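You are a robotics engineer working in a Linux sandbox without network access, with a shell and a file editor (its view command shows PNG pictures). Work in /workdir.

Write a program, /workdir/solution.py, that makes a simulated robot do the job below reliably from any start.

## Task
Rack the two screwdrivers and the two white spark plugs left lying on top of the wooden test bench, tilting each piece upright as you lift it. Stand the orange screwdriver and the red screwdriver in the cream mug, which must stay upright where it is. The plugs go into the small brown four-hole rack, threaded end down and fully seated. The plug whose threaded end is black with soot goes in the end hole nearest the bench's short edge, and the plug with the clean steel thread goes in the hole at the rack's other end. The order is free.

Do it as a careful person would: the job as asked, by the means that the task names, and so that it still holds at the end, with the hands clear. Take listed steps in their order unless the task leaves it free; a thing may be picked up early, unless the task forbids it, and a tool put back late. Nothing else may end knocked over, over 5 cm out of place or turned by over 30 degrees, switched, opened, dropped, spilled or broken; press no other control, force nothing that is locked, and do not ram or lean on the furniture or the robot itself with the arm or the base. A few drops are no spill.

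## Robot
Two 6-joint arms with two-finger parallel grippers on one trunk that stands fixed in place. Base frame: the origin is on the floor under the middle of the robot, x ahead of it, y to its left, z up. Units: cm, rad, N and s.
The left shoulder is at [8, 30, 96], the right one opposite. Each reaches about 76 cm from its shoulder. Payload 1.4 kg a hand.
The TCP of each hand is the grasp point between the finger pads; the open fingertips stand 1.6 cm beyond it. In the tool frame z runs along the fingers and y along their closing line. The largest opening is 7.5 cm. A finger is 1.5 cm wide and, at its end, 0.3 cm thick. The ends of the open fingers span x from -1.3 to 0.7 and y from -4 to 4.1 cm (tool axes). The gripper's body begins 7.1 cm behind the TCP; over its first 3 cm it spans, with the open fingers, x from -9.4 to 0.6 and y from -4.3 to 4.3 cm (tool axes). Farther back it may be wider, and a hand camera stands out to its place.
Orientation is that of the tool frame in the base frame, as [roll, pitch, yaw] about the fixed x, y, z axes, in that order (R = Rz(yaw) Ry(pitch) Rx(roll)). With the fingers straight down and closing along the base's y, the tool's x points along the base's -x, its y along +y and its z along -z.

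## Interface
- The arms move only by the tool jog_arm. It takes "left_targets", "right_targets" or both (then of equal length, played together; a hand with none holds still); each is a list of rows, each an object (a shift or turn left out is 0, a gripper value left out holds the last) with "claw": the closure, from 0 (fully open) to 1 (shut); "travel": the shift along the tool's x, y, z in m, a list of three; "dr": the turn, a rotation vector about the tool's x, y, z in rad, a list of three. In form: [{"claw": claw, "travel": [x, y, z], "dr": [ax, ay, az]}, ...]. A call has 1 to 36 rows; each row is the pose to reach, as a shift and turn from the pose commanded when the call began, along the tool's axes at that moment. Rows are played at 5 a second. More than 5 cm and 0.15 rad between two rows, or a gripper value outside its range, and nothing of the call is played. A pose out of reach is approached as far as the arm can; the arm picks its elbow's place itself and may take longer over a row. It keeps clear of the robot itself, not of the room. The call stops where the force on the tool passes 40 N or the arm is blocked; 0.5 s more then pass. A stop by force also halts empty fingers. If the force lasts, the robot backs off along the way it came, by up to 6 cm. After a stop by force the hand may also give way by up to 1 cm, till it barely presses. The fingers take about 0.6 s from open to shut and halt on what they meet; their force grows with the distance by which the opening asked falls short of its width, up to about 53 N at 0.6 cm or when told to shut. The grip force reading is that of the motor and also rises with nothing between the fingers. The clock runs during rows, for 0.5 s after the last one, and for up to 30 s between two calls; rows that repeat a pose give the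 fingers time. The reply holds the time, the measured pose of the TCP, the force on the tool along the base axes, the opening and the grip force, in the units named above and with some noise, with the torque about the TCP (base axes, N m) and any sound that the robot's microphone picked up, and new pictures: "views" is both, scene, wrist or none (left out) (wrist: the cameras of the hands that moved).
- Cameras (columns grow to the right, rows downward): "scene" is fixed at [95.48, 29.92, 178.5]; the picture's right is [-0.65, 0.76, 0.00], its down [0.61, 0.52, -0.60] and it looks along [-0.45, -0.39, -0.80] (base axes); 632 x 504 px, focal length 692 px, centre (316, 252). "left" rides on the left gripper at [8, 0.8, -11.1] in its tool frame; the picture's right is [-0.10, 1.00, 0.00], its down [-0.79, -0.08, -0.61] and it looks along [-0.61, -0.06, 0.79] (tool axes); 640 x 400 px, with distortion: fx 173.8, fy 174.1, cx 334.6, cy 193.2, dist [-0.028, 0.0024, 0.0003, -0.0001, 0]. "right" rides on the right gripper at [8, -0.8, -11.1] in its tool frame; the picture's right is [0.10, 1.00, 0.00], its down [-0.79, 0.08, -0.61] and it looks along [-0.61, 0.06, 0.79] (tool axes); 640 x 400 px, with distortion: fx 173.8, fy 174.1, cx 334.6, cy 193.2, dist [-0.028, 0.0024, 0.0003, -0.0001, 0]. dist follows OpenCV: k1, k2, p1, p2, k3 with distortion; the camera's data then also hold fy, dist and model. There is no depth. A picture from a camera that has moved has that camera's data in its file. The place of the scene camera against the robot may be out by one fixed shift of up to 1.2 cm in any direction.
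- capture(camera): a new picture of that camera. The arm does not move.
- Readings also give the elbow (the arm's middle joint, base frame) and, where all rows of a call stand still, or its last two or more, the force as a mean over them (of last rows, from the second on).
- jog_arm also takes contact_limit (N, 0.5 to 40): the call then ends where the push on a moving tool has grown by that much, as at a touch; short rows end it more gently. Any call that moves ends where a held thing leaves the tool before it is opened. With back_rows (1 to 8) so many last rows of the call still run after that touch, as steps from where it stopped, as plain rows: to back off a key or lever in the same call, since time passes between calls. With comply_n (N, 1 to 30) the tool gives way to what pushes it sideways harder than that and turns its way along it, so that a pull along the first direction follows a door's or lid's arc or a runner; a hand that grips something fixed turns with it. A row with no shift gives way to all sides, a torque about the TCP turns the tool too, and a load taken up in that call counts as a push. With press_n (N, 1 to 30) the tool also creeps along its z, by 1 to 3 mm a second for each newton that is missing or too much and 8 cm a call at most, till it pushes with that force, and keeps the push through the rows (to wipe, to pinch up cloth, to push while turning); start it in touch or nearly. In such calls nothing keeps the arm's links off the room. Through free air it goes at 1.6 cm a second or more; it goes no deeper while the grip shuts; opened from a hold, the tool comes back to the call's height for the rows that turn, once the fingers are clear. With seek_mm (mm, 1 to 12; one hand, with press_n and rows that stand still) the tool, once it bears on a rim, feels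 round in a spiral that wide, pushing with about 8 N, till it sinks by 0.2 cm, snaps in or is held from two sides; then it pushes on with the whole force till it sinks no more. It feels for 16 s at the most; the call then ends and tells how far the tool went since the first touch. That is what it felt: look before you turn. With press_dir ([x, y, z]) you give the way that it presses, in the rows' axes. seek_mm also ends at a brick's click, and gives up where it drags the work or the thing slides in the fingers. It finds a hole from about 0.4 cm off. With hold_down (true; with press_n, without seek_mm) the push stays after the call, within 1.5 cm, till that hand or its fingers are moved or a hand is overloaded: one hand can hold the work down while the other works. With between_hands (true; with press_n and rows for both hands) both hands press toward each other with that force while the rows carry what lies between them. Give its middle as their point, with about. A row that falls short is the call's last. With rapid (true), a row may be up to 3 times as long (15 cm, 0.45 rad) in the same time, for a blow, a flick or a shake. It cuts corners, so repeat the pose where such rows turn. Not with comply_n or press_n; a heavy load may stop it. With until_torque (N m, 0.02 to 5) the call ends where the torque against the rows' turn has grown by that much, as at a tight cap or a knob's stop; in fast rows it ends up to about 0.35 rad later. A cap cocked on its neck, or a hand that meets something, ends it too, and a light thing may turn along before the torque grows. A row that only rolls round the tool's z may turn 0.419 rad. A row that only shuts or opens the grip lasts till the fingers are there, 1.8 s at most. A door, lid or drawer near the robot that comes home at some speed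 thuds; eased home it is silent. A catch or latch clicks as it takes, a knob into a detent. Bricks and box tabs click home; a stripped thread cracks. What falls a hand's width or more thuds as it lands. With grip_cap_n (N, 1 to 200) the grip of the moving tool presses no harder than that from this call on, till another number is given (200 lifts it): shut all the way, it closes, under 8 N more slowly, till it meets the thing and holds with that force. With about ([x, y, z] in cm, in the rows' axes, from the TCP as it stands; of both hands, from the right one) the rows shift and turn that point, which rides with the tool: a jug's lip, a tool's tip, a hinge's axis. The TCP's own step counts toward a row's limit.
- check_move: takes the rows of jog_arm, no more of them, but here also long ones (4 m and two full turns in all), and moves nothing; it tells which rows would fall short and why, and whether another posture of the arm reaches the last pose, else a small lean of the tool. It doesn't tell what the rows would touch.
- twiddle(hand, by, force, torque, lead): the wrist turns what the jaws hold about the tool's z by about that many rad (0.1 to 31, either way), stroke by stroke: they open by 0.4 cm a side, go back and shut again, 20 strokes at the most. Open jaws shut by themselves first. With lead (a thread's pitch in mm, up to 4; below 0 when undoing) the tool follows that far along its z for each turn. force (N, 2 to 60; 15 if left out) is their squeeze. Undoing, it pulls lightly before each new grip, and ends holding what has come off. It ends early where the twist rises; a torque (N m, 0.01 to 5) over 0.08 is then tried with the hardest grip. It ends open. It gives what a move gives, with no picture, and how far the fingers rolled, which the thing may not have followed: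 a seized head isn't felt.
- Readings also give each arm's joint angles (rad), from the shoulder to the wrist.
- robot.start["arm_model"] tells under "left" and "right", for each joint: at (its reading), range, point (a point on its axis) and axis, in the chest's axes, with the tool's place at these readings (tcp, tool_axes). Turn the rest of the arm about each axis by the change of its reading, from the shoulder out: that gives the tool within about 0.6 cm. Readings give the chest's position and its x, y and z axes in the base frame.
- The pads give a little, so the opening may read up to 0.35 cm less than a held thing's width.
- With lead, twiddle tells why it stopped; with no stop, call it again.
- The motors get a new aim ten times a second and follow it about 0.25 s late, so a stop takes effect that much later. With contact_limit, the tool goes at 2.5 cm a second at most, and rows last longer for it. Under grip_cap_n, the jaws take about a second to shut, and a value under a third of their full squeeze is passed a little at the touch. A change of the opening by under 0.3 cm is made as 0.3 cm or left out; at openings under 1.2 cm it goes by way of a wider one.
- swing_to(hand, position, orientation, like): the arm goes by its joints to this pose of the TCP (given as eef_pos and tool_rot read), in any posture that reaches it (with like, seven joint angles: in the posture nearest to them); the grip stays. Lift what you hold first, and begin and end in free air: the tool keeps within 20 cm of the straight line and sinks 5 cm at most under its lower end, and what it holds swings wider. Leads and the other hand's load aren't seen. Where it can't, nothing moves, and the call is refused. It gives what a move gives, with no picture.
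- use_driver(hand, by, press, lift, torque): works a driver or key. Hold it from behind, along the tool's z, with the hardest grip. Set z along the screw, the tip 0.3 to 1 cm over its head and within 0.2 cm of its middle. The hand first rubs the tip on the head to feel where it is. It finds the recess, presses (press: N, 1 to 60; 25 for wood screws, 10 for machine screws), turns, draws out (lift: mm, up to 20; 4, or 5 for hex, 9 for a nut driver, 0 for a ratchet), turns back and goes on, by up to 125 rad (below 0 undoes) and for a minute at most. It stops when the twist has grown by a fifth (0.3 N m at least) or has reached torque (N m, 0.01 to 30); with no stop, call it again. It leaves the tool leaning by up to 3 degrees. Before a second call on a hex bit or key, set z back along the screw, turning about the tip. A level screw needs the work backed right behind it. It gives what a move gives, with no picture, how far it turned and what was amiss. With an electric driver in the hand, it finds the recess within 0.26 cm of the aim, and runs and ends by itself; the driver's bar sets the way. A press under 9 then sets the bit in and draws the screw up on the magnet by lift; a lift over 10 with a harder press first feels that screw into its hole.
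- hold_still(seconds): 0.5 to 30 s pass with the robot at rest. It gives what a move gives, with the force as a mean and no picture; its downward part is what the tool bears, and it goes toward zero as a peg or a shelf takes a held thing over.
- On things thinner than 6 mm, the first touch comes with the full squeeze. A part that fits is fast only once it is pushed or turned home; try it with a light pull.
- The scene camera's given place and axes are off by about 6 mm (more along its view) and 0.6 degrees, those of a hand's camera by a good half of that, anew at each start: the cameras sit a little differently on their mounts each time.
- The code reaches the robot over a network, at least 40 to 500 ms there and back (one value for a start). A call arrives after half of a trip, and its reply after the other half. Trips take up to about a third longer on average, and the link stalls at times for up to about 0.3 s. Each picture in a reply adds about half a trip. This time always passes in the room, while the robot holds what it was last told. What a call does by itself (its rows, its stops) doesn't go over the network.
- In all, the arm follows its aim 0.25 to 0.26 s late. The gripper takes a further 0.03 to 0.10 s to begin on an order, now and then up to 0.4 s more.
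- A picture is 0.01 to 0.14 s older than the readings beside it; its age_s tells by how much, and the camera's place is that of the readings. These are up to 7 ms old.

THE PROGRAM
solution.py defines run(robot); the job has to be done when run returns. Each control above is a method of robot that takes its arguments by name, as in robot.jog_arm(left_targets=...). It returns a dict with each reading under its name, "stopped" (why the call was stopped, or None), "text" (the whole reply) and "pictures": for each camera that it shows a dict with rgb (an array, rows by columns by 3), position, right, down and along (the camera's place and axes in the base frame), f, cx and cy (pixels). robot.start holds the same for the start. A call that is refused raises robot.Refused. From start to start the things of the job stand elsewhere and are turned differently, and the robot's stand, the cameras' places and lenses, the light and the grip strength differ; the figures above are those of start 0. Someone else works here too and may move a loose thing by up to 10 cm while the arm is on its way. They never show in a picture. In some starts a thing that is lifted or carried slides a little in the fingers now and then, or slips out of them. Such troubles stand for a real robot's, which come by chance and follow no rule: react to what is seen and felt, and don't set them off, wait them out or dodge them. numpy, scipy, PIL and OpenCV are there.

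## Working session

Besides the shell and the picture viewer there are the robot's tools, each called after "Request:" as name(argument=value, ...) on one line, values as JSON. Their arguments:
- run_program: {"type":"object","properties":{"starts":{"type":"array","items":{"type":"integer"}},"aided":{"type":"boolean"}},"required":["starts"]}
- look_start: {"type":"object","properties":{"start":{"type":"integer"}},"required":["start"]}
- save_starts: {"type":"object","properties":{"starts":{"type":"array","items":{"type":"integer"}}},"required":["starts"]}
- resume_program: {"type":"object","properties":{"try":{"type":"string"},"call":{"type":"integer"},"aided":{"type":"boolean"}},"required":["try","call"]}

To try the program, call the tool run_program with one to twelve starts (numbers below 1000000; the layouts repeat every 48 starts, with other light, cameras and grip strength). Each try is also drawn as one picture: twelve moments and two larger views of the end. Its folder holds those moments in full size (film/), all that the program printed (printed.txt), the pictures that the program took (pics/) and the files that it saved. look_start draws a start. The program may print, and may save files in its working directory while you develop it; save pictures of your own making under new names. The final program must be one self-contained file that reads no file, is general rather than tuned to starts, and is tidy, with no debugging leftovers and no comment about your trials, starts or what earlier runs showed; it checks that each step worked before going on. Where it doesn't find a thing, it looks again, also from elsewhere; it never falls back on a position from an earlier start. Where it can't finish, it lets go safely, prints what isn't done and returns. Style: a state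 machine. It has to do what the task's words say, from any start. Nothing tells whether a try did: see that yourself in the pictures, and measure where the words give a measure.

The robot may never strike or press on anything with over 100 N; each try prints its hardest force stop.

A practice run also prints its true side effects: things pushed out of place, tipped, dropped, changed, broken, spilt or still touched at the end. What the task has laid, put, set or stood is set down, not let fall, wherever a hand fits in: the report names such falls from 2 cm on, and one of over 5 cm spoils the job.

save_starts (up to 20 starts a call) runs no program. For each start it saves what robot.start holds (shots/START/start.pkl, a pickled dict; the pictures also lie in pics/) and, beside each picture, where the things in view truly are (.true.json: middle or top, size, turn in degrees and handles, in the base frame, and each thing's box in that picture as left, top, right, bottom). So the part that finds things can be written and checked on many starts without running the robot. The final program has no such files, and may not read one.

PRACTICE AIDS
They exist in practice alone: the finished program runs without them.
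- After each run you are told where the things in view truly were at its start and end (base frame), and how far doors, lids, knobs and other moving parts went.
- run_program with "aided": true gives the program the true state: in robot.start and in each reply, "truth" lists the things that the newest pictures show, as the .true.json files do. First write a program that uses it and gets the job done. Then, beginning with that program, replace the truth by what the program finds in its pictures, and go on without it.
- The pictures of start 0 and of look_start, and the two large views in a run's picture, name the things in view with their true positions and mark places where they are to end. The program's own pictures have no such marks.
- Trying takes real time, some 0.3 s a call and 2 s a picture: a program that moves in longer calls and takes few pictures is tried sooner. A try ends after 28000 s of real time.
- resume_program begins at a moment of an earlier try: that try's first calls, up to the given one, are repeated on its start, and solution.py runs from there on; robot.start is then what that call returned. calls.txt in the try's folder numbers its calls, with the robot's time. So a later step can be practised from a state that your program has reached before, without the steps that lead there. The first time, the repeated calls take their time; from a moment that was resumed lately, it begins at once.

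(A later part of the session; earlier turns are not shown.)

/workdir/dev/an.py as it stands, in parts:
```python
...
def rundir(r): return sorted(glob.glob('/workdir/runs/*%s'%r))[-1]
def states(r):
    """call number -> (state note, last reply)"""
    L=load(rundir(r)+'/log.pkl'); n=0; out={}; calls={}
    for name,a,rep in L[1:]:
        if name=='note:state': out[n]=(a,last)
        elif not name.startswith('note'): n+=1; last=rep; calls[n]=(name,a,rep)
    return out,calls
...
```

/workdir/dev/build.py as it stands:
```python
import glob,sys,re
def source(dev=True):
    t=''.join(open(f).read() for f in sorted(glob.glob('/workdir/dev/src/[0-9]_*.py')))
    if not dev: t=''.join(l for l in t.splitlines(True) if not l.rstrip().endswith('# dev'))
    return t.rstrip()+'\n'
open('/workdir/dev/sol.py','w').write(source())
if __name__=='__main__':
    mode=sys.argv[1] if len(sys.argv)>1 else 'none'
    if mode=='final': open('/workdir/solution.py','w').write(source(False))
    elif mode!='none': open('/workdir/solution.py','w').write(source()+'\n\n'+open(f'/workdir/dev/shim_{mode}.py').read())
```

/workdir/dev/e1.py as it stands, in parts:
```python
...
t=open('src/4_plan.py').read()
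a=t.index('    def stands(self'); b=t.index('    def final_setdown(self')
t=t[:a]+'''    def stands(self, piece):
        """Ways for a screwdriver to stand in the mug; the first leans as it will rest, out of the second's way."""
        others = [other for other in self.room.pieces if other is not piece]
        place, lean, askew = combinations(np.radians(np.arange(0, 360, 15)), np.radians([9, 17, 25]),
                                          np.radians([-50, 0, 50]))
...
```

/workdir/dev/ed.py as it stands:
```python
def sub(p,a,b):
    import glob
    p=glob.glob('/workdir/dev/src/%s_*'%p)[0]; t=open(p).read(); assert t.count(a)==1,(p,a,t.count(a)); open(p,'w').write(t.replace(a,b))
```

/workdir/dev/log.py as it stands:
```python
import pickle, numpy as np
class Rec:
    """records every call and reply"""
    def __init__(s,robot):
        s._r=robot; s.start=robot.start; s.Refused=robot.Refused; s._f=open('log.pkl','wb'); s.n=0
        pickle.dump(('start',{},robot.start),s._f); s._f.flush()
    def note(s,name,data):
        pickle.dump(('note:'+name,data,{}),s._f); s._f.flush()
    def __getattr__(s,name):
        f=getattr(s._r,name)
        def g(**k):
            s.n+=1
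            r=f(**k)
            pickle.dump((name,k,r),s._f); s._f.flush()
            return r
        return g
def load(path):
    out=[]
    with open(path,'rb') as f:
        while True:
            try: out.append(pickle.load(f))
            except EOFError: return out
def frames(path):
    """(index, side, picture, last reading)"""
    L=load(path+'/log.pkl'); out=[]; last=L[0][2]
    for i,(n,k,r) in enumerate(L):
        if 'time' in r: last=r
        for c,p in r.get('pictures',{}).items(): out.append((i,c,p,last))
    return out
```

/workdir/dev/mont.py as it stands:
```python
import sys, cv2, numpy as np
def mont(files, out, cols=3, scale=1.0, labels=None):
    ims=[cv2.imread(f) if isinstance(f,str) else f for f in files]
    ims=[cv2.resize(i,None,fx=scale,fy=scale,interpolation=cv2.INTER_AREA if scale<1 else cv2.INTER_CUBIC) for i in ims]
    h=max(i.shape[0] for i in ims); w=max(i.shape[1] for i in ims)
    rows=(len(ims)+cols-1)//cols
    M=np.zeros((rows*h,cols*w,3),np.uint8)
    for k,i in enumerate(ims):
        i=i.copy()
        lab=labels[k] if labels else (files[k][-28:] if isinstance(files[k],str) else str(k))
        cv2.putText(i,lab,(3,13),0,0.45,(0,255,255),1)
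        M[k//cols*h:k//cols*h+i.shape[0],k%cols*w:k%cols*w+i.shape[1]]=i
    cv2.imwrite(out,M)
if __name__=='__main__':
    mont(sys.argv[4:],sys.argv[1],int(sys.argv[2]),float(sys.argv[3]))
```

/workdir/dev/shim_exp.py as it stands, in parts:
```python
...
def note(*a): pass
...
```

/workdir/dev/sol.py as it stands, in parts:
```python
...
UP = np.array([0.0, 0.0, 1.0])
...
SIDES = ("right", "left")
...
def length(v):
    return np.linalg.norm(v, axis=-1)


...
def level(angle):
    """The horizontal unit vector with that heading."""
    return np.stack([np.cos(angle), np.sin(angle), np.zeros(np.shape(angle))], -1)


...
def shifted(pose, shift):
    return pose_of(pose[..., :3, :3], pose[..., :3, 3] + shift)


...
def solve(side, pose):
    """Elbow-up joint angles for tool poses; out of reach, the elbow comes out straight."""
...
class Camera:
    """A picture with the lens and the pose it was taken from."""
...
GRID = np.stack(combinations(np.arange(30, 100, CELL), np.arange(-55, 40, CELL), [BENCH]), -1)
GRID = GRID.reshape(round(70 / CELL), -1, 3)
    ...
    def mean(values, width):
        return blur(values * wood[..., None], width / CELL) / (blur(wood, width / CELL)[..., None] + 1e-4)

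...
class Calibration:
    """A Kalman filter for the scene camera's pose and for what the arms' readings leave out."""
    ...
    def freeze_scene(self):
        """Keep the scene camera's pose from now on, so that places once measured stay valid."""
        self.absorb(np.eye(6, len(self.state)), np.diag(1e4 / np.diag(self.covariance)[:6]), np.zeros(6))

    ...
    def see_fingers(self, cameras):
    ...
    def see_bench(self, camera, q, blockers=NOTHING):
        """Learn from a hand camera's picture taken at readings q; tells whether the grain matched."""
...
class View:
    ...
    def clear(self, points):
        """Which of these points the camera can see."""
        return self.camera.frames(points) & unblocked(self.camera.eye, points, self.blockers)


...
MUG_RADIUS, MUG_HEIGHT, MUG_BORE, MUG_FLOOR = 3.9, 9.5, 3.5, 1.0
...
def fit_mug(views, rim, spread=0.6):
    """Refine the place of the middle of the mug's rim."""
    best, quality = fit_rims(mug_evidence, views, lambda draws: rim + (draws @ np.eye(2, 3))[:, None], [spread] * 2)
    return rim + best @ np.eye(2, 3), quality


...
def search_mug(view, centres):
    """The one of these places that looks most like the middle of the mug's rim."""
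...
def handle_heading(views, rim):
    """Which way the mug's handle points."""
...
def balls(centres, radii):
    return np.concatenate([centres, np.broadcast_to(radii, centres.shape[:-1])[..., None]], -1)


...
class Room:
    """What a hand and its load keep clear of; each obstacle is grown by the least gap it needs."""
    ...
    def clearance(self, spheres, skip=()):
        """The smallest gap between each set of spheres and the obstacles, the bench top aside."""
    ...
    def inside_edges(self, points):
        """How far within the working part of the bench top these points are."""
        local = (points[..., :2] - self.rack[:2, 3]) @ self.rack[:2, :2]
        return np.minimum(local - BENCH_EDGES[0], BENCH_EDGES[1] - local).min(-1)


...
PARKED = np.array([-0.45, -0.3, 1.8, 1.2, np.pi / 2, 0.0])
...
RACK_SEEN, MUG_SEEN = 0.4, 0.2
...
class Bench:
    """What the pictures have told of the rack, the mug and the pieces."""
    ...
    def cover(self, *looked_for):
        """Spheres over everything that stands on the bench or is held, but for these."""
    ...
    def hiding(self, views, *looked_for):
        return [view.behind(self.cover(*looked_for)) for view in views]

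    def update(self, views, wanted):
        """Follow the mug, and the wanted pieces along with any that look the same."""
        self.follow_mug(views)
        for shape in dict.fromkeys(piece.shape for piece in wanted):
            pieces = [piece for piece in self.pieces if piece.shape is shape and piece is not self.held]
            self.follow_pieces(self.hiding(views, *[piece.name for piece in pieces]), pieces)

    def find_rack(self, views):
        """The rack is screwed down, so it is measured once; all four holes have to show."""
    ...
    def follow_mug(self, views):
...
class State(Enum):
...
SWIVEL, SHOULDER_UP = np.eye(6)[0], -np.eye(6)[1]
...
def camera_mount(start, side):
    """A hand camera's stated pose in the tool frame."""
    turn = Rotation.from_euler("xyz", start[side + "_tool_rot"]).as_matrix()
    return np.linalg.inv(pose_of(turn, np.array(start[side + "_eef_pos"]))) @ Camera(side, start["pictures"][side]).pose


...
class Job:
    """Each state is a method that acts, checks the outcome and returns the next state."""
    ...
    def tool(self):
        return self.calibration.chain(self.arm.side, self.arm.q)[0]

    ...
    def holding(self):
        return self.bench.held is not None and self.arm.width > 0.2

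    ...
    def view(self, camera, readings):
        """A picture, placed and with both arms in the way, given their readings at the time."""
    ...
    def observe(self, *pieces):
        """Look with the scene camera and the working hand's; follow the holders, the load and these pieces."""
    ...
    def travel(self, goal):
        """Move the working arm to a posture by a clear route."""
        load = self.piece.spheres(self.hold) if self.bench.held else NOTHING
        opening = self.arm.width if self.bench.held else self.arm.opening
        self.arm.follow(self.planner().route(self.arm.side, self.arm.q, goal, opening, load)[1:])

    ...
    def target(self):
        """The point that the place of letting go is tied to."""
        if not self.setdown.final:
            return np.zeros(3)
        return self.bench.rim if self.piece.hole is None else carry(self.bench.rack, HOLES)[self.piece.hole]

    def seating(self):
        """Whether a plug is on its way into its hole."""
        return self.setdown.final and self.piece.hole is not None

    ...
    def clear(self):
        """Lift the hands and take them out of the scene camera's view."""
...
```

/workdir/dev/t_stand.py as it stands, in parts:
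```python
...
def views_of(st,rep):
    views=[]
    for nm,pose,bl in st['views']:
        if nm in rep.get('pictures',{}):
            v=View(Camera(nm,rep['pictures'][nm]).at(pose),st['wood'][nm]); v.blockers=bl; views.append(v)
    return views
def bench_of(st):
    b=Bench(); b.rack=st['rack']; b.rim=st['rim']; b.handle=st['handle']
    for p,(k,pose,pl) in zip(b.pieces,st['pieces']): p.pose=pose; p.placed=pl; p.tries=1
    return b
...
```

```bash
cd /workdir/dev; cat > t_mug38.py <<'E'
from an import *
import sol, json, pickle
from t_stand import *
d='/workdir/runs/018_start38/pics/'
def pic(n,name):
    p=json.load(open(d+'%03d_%s.json'%(n,name))); p['rgb']=cv2.imread(d+'%03d_%s.png'%(n,name))[...,::-1]; return Camera(name,p)
start=load(rundir('019_start38')+'/log.pkl')[0][2]
M={s:camera_mount(start,s) for s in SIDES}
def q_of(c): return solve(c.name,c.pose@np.linalg.inv(M[c.name]))
S,_=states('019_start38'); st0=S[28][0]
class A: width=2.8
job=Job.__new__(Job); job.arms={s:A for s in SIDES}; job.wood=st0['wood']
cal=job.calibration=Calibration(pic(4,'scene'),M)
for s,ns in (('right',(6,9,13,16,18)),('left',(23,25,30,33,35))):
    cs=[pic(n,s) for n in ns]; cal.see_fingers(cs); print([cal.see_bench(c,q_of(c)) for c in cs])
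cal.freeze_scene()
b=job.bench=Bench(); v=[job.view(pic(38,'scene'),{s:PARKED for s in SIDES})]; b.find_rack(v); b.update(v,b.pieces); print(b.rim)
b.pieces[1].tries=1
v=[job.view(pic(108,'scene'),{s:PARKED for s in SIDES})]; b.update(v,b.pieces); print(b.rim,[p.placed for p in b.pieces])
sol.note=lambda *a: print('   ',*a) if a[0]=='mug' else None
out={}
for n in (111,113,117,126,128,133,136,138,140,142,144,146,148,150,152,154,156,158,160,162,170):
    c=pic(n,'left'); q=q_of(c); ok=cal.see_bench(c,q,b.cover()); R={'left':q,'right':PARKED}
    views=[job.view(pic(n,'scene'),R),job.view(c,R)]
    out[n]=views
    if n==133: keep=copy.deepcopy(b)
    print(n,ok,end=''); b.follow_mug(views)
pickle.dump((keep,out),open('mug38.pkl','wb'))
E
python t_mug38.py
```

```text
[True, True, True, True, True]
[True, True, True, True, True]
[75.52  0.68 95.5 ]
[75.53  0.72 95.5 ] [False, True, False, False]
111 True    mug [75.53  0.71 95.5 ] [0.7667359709739685, 0.7122055222006405, 0.8669590413570404]
113 True    mug [75.54  0.72 95.5 ] [0.8503031730651855, 0.16946064308285713, 0.9501563966274261]
117 True    mug [75.53  0.72 95.5 ] [0.8538173139095306, 0.07568153111558212, 0.9543771505355835]
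126 True    mug [75.54  0.7  95.5 ] [0.5493321021397909, 0.5493321021397909, 0.6528159936269124]
128 True    mug [75.53  0.76 95.5 ] [0.8390773832798004, 0.8380661159753799, 0.9375473320484161]
133 True    mug [75.54  0.71 95.5 ] [0.8442257344722748, 0.11086658388376236, 0.9442116528749466]
136 False    mug [75.58  0.35 95.5 ] [0.2250635176897049, 0.07301676273345947, 0.2767804622650146]
138 False    mug [68.31  2.98 95.5 ] [0.28828662633895874, 0.05397195741534233, 0.1]
140 False    mug [68.6   3.52 95.5 ] [0.21374580264091492, 0.0922299176454544, 0.3310453355312347]
142 False    mug [76.19  0.86 95.5 ] [0.0, 0.29902538657188416, 0.2720350086688995]
144 False    mug [76.19  0.86 95.5 ] [0.0, 0.0960752261536462, 0.1]
146 False    mug [62.57  2.63 95.5 ] [0.21937771141529083, 0.3038899302482605, 0.1]
148 False    mug [62.57  2.63 95.5 ] [0.0, 0.051622109656984154, 0.1]
150 False    mug [68.07  3.2  95.5 ] [0.26661810278892517, 0.15707582235336304, 0.1319703407585621]
152 False    mug [55.47  3.93 95.5 ] [0.11880489438772202, 0.16991637647151947, 0.1]
154 False    mug [76.11  0.41 95.5 ] [0.0, 0.3438109755516052, 0.1]
156 False    mug [68.76  3.99 95.5 ] [0.2697432041168213, 0.1254267825020684, 0.1]
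158 False    mug [68.76  2.56 95.5 ] [0.2892540991306305, 0.07585781315962474, 0.1]
160 False    mug [64.01  3.31 95.5 ] [0.19249823689460754, 0.050709664821624756, 0.1]
162 True    mug [68.76  2.56 95.5 ] [0.0, 0.09289810806512833, 0.1]
170 True    mug [75.83  0.49 95.5 ] [0.6039988994598389, 0.6039988994598389, 0.21994835920631886]
```

```bash
cd /workdir/dev; cat > t_mugstat.py <<'E'
from t_stand import *
import pickle
out=[]
for r in sys.argv[2:]:
    r=os.path.basename(r)
    try: S,C=states(r)
    except Exception as e: continue
    first=None
    for n,(st,rep) in S.items():
        if st['rim'] is None: continue
        if first is None: first=st['rim']; continue
        b=bench_of(st)
        if st['held']: b.held=[p for p in b.pieces if p.name==st['held']][0]
        views=b.hiding(views_of(st,rep),'mug')
        if not views: continue
        T=[t for t in rep.get('truth',[]) if t['name']=='mug']
        centres = GRID[::2, ::2].reshape(-1, 3) + MUG_HEIGHT * UP
        centres = centres[length(centres - b.rim) < 13]
        empty = Room(b.rack, None, 0.0, [])
        foot = balls(centres - (MUG_HEIGHT - 1) * UP, 2.5)
        centres = centres[(empty.clearance(foot[:, None]) > 0) & (empty.inside_edges(centres) > 0)]
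        fits = [fit_mug(views, search_mug(view, centres)) for view in views]+[fit_mug(views,b.rim,0.3)]
        ring=b.rim+3.7*level(np.linspace(0,6.28,20,endpoint=False))
        out.append((r,n,st['held'],b.rim,first,T[0]['centre'] if T else None,fits,[v.clear(ring).mean() for v in views]))
pickle.dump(out,open(sys.argv[1],'wb'))
E
R=($(ls -d ../runs/01[3-9]*)); n=${#R[@]}; echo $n
(OMP_NUM_THREADS=1 timeout 560 python t_mugstat.py w1.pkl ${R[@]:0:22} &  OMP_NUM_THREADS=1 timeout 560 python t_mugstat.py w2.pkl ${R[@]:22} ; wait); ls -la w1.pkl w2.pkl
```

```text
48
-rw-r--r-- 1 agent agent 443392 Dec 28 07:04 w1.pkl
-rw-r--r-- 1 agent agent 308974 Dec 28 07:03 w2.pkl
```

```bash
cd /workdir/dev; python - <<'E'
import pickle,numpy as np
np.set_printoptions(suppress=True,precision=2,linewidth=200)
O=pickle.load(open('w1.pkl','rb'))+pickle.load(open('w2.pkl','rb'))
print(len(O))
false=[];true=[]
for r,n,held,rim,first,T,fits,seen in O:
    for p,q in fits[:-1]:
        if np.linalg.norm(p-rim)>1.5: false.append((q,r,n,np.linalg.norm(p-rim),seen))
    true.append((fits[-1][1],max(seen),np.linalg.norm(rim-first),r,n,held))
false.sort(key=lambda f:-f[0]); print(len(false))
for f in false[:14]: print('%.2f'%f[0],f[1],f[2],'%.1f'%f[3],np.array(f[4]))
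A=np.array([t[:3] for t in true]); print('true q pct',np.percentile(A[:,0],[0,0.5,1,2,5,10,25,50]))
for lo,hi in ((0,.1),(.1,.2),(.2,.3),(.3,.4),(.4,.5),(.5,.7),(.7,2)):
    m=(A[:,0]>=lo)&(A[:,0]<hi)
    if m.any(): print(lo,hi,m.sum(),'seen',np.percentile(A[m,1],[10,50,90]),'off',np.percentile(A[m,2],[50,90,100]))
for t in true:
    if t[0]<0.3: print('%.2f seen %.2f off %.2f'%t[:3],t[3:])
mv={}
for r,n,held,rim,first,T,fits,seen in O:
    if T is not None: mv.setdefault(r,[]).append(T)
print(sorted(round(float(np.ptp(np.array(v),axis=0).max()),1) for v in mv.values()))
E
for f in ../runs/01[3-7]*/notes.txt; do grep -m1 " mug " $f | sed 's/.*\] \[//'; done | tr '\n' ';'
```

```text
1874
1007
0.43 019_start38 92 7.3 [0.35 0.  ]
0.41 015_start29 105 7.4 [0.85 0.1 ]
0.38 017_start52 107 5.3 [0.7  0.15]
0.34 017_start52 111 5.4 [0.7 0. ]
0.34 015_start33 103 13.6 [0.7 0. ]
0.33 019_start38 103 1.5 [0.15 0.45]
0.32 017_start51 87 7.3 [0.9  0.25]
0.32 015_start29 75 11.6 [0.85 0.8 ]
0.32 013_start13 78 1.8 [0.8  0.75]
0.31 017_start57 99 2.6 [0.85 0.85]
0.30 015_start28 105 3.7 [1.   0.25]
0.29 017_start52 186 7.5 [0.55 0.2 ]
0.29 017_start56 261 7.4 [0.6 0.6]
0.29 015_start32 265 12.8 [0.7 0. ]
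true q pct [0.   0.41 0.48 0.51 0.57 0.62 0.67 0.74]
0 0.1 4 seen [0.02 0.05 0.09] off [0.45 0.87 0.87]
0.2 0.3 1 seen [0.45 0.45 0.45] off [0.2 0.2 0.2]
0.3 0.4 3 seen [0.22 0.3  0.54] off [0.22 0.28 0.3 ]
0.4 0.5 19 seen [0.65 0.7  0.8 ] off [0.47 0.6  0.7 ]
0.5 0.7 645 seen [0.65 0.7  0.9 ] off [0.09 0.38 0.71]
0.7 2 1202 seen [0.65 0.85 1.  ] off [0.04 0.19 0.58]
0.00 seen 0.10 off 0.87 ('013_start23', 43, 'red screwdriver')
0.00 seen 0.05 off 0.87 ('013_start23', 47, 'red screwdriver')
0.00 seen 0.00 off 0.03 ('015_start23', 41, 'red screwdriver')
0.00 seen 0.05 off 0.03 ('015_start23', 43, 'red screwdriver')
0.26 seen 0.45 off 0.20 ('019_start38', 103, None)
[0.0, 0.0, 0.0, 0.0, 0.0, 0.0, 0.0, 0.0, 0.0, 0.0, 0.0, 0.0, 0.0, 0.0, 0.0, 0.0, 0.0, 0.0, 0.0, 0.0, 0.0, 0.0, 0.0, 0.0, 0.0, 0.1, 0.1, 0.1, 0.1, 0.2, 0.2, 0.3, 0.4, 0.4, 0.6]
0.70 0.71 0.70];0.70 0.70 0.70];0.83 0.83 0.83];0.76 0.76 0.76];0.62 0.62 0.61];0.82 0.82 0.82];0.72 0.72 0.72];0.66 0.66 0.66];0.80 0.80 0.80];0.73 0.73 0.73];0.79 0.79 0.79];0.85 0.85 0.85];0.81 0.81 0.81];0.74 0.74 0.74];0.81 0.81 0.06];0.66 0.66 0.66];0.68 0.69 0.68];0.81 0.81 0.08];0.70 0.70 0.70];0.72 0.72 0.72];0.85 0.86 0.85];0.70 0.71 0.71];0.82 0.82 0.82];0.74 0.74 0.74];0.66 0.14 0.66];0.65 0.65 0.66];0.78 0.78 0.78];0.86 0.86 0.86];0.69 0.69 0.69];0.72 0.72 0.72];0.56 0.56 0.57];0.81 0.81 0.81];0.75 0.75 0.75];0.73 0.70 0.73];
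```

```bash
cd /workdir/dev; cat ed.py; python - <<'E'
from ed import sub
sub('6','RACK_SEEN, MUG_SEEN = 0.4, 0.2','RACK_SEEN, MUG_SEEN, MUG_MOVED = 0.4, 0.35, 0.5')
sub('6','''        self.handle = 0.0
''','''        self.handle, self.mug_shown = 0.0, False
''')
sub('6','''    def follow_mug(self, views):
        views = self.hiding(views, "mug")
''','''    def follow_mug(self, views):
        """Measure the mug anew; it takes a clear sight of it elsewhere to believe that it has been moved."""
        views = self.hiding(views, "mug")
''')
sub('6','''        rim, quality = max(fits, key=lambda found: found[1])
        note("mug", rim, [quality for _, quality in fits])  # dev
        if quality > MUG_SEEN:
            if self.rim is None or length(rim - self.rim) > 1.5:
                self.handle = handle_heading(views, rim)
                for piece in self.pieces:
                    if piece.placed and piece.hole is None:
                        piece.pose = shifted(piece.pose, rim - self.rim)
            self.rim = rim
''','''        rim, quality = max(fits, key=lambda found: found[1])
        note("mug", rim, [quality for _, quality in fits])  # dev
        moved = self.rim is not None and length(rim - self.rim) > 1.2
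        self.mug_shown = quality > (MUG_MOVED if moved else MUG_SEEN)
        if not self.mug_shown:
            return
        if moved or self.rim is None:
            self.handle = handle_heading(views, rim)
        for piece in self.pieces:
            if moved and piece.placed and piece.hole is None:
                piece.pose = shifted(piece.pose, rim - self.rim)
        self.rim = rim
''')
sub('7','''    ALIGN = "align"
''','''    ALIGN = "align"
    PEEK = "peek"
''')
sub('7','''        self.gripped_width = 0.0

    def run''','''        self.gripped_width, self.peeked = 0.0, False

    def run''')
sub('7','''            self.origin = self.tool(), lift
''','''            self.origin, self.peeked = (self.tool(), lift), False
''')
sub('7','''            shift = self.target() - before
''','''            if self.setdown.final and not (self.seating() or self.bench.mug_shown or self.peeked):
                return State.PEEK
            shift = self.target() - before
''')
sub('7','''    def lower(self):
''','''    def peek(self):
        """The arm hides the mug from both cameras: swing it aside to see that the mug is still there."""
        self.peeked = True
        self.travel(self.arm.q + 0.15 * SHOULDER_UP + 0.3 * SWIVEL)
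        self.observe()
        return State.CARRY if self.holding() else State.RECOVER

    def lower(self):
''')
E
python build.py dev; python - <<'E'
import sys; sys.path.insert(0,'/workdir/dev')
import os; os.chdir('/workdir/dev')
from an import *
import sol,pickle
sol.note=lambda *a: None
b,out=pickle.load(open('mug38.pkl','rb'))
for n,v in out.items():
    if n>=133: b.follow_mug(v); print(n,b.rim,b.mug_shown,end=' | ')
E
```

```text
def sub(p,a,b):
    import glob
    p=glob.glob('/workdir/dev/src/%s_*'%p)[0]; t=open(p).read(); assert t.count(a)==1,(p,a,t.count(a)); open(p,'w').write(t.replace(a,b))
133 [75.54  0.71 95.5 ] True | 136 [75.54  0.71 95.5 ] False | 138 [75.54  0.71 95.5 ] False | 140 [75.54  0.71 95.5 ] False | 142 [75.54  0.71 95.5 ] False | 144 [75.54  0.71 95.5 ] False | 146 [75.54  0.71 95.5 ] False | 148 [75.54  0.71 95.5 ] False | 150 [75.54  0.71 95.5 ] False | 152 [75.54  0.71 95.5 ] False | 154 [76.16  0.25 95.5 ] True | 156 [76.16  0.25 95.5 ] False | 158 [76.16  0.25 95.5 ] False | 160 [76.16  0.25 95.5 ] False | 162 [75.68  0.69 95.5 ] True | 170 [75.61  0.55 95.5 ] True | 
```

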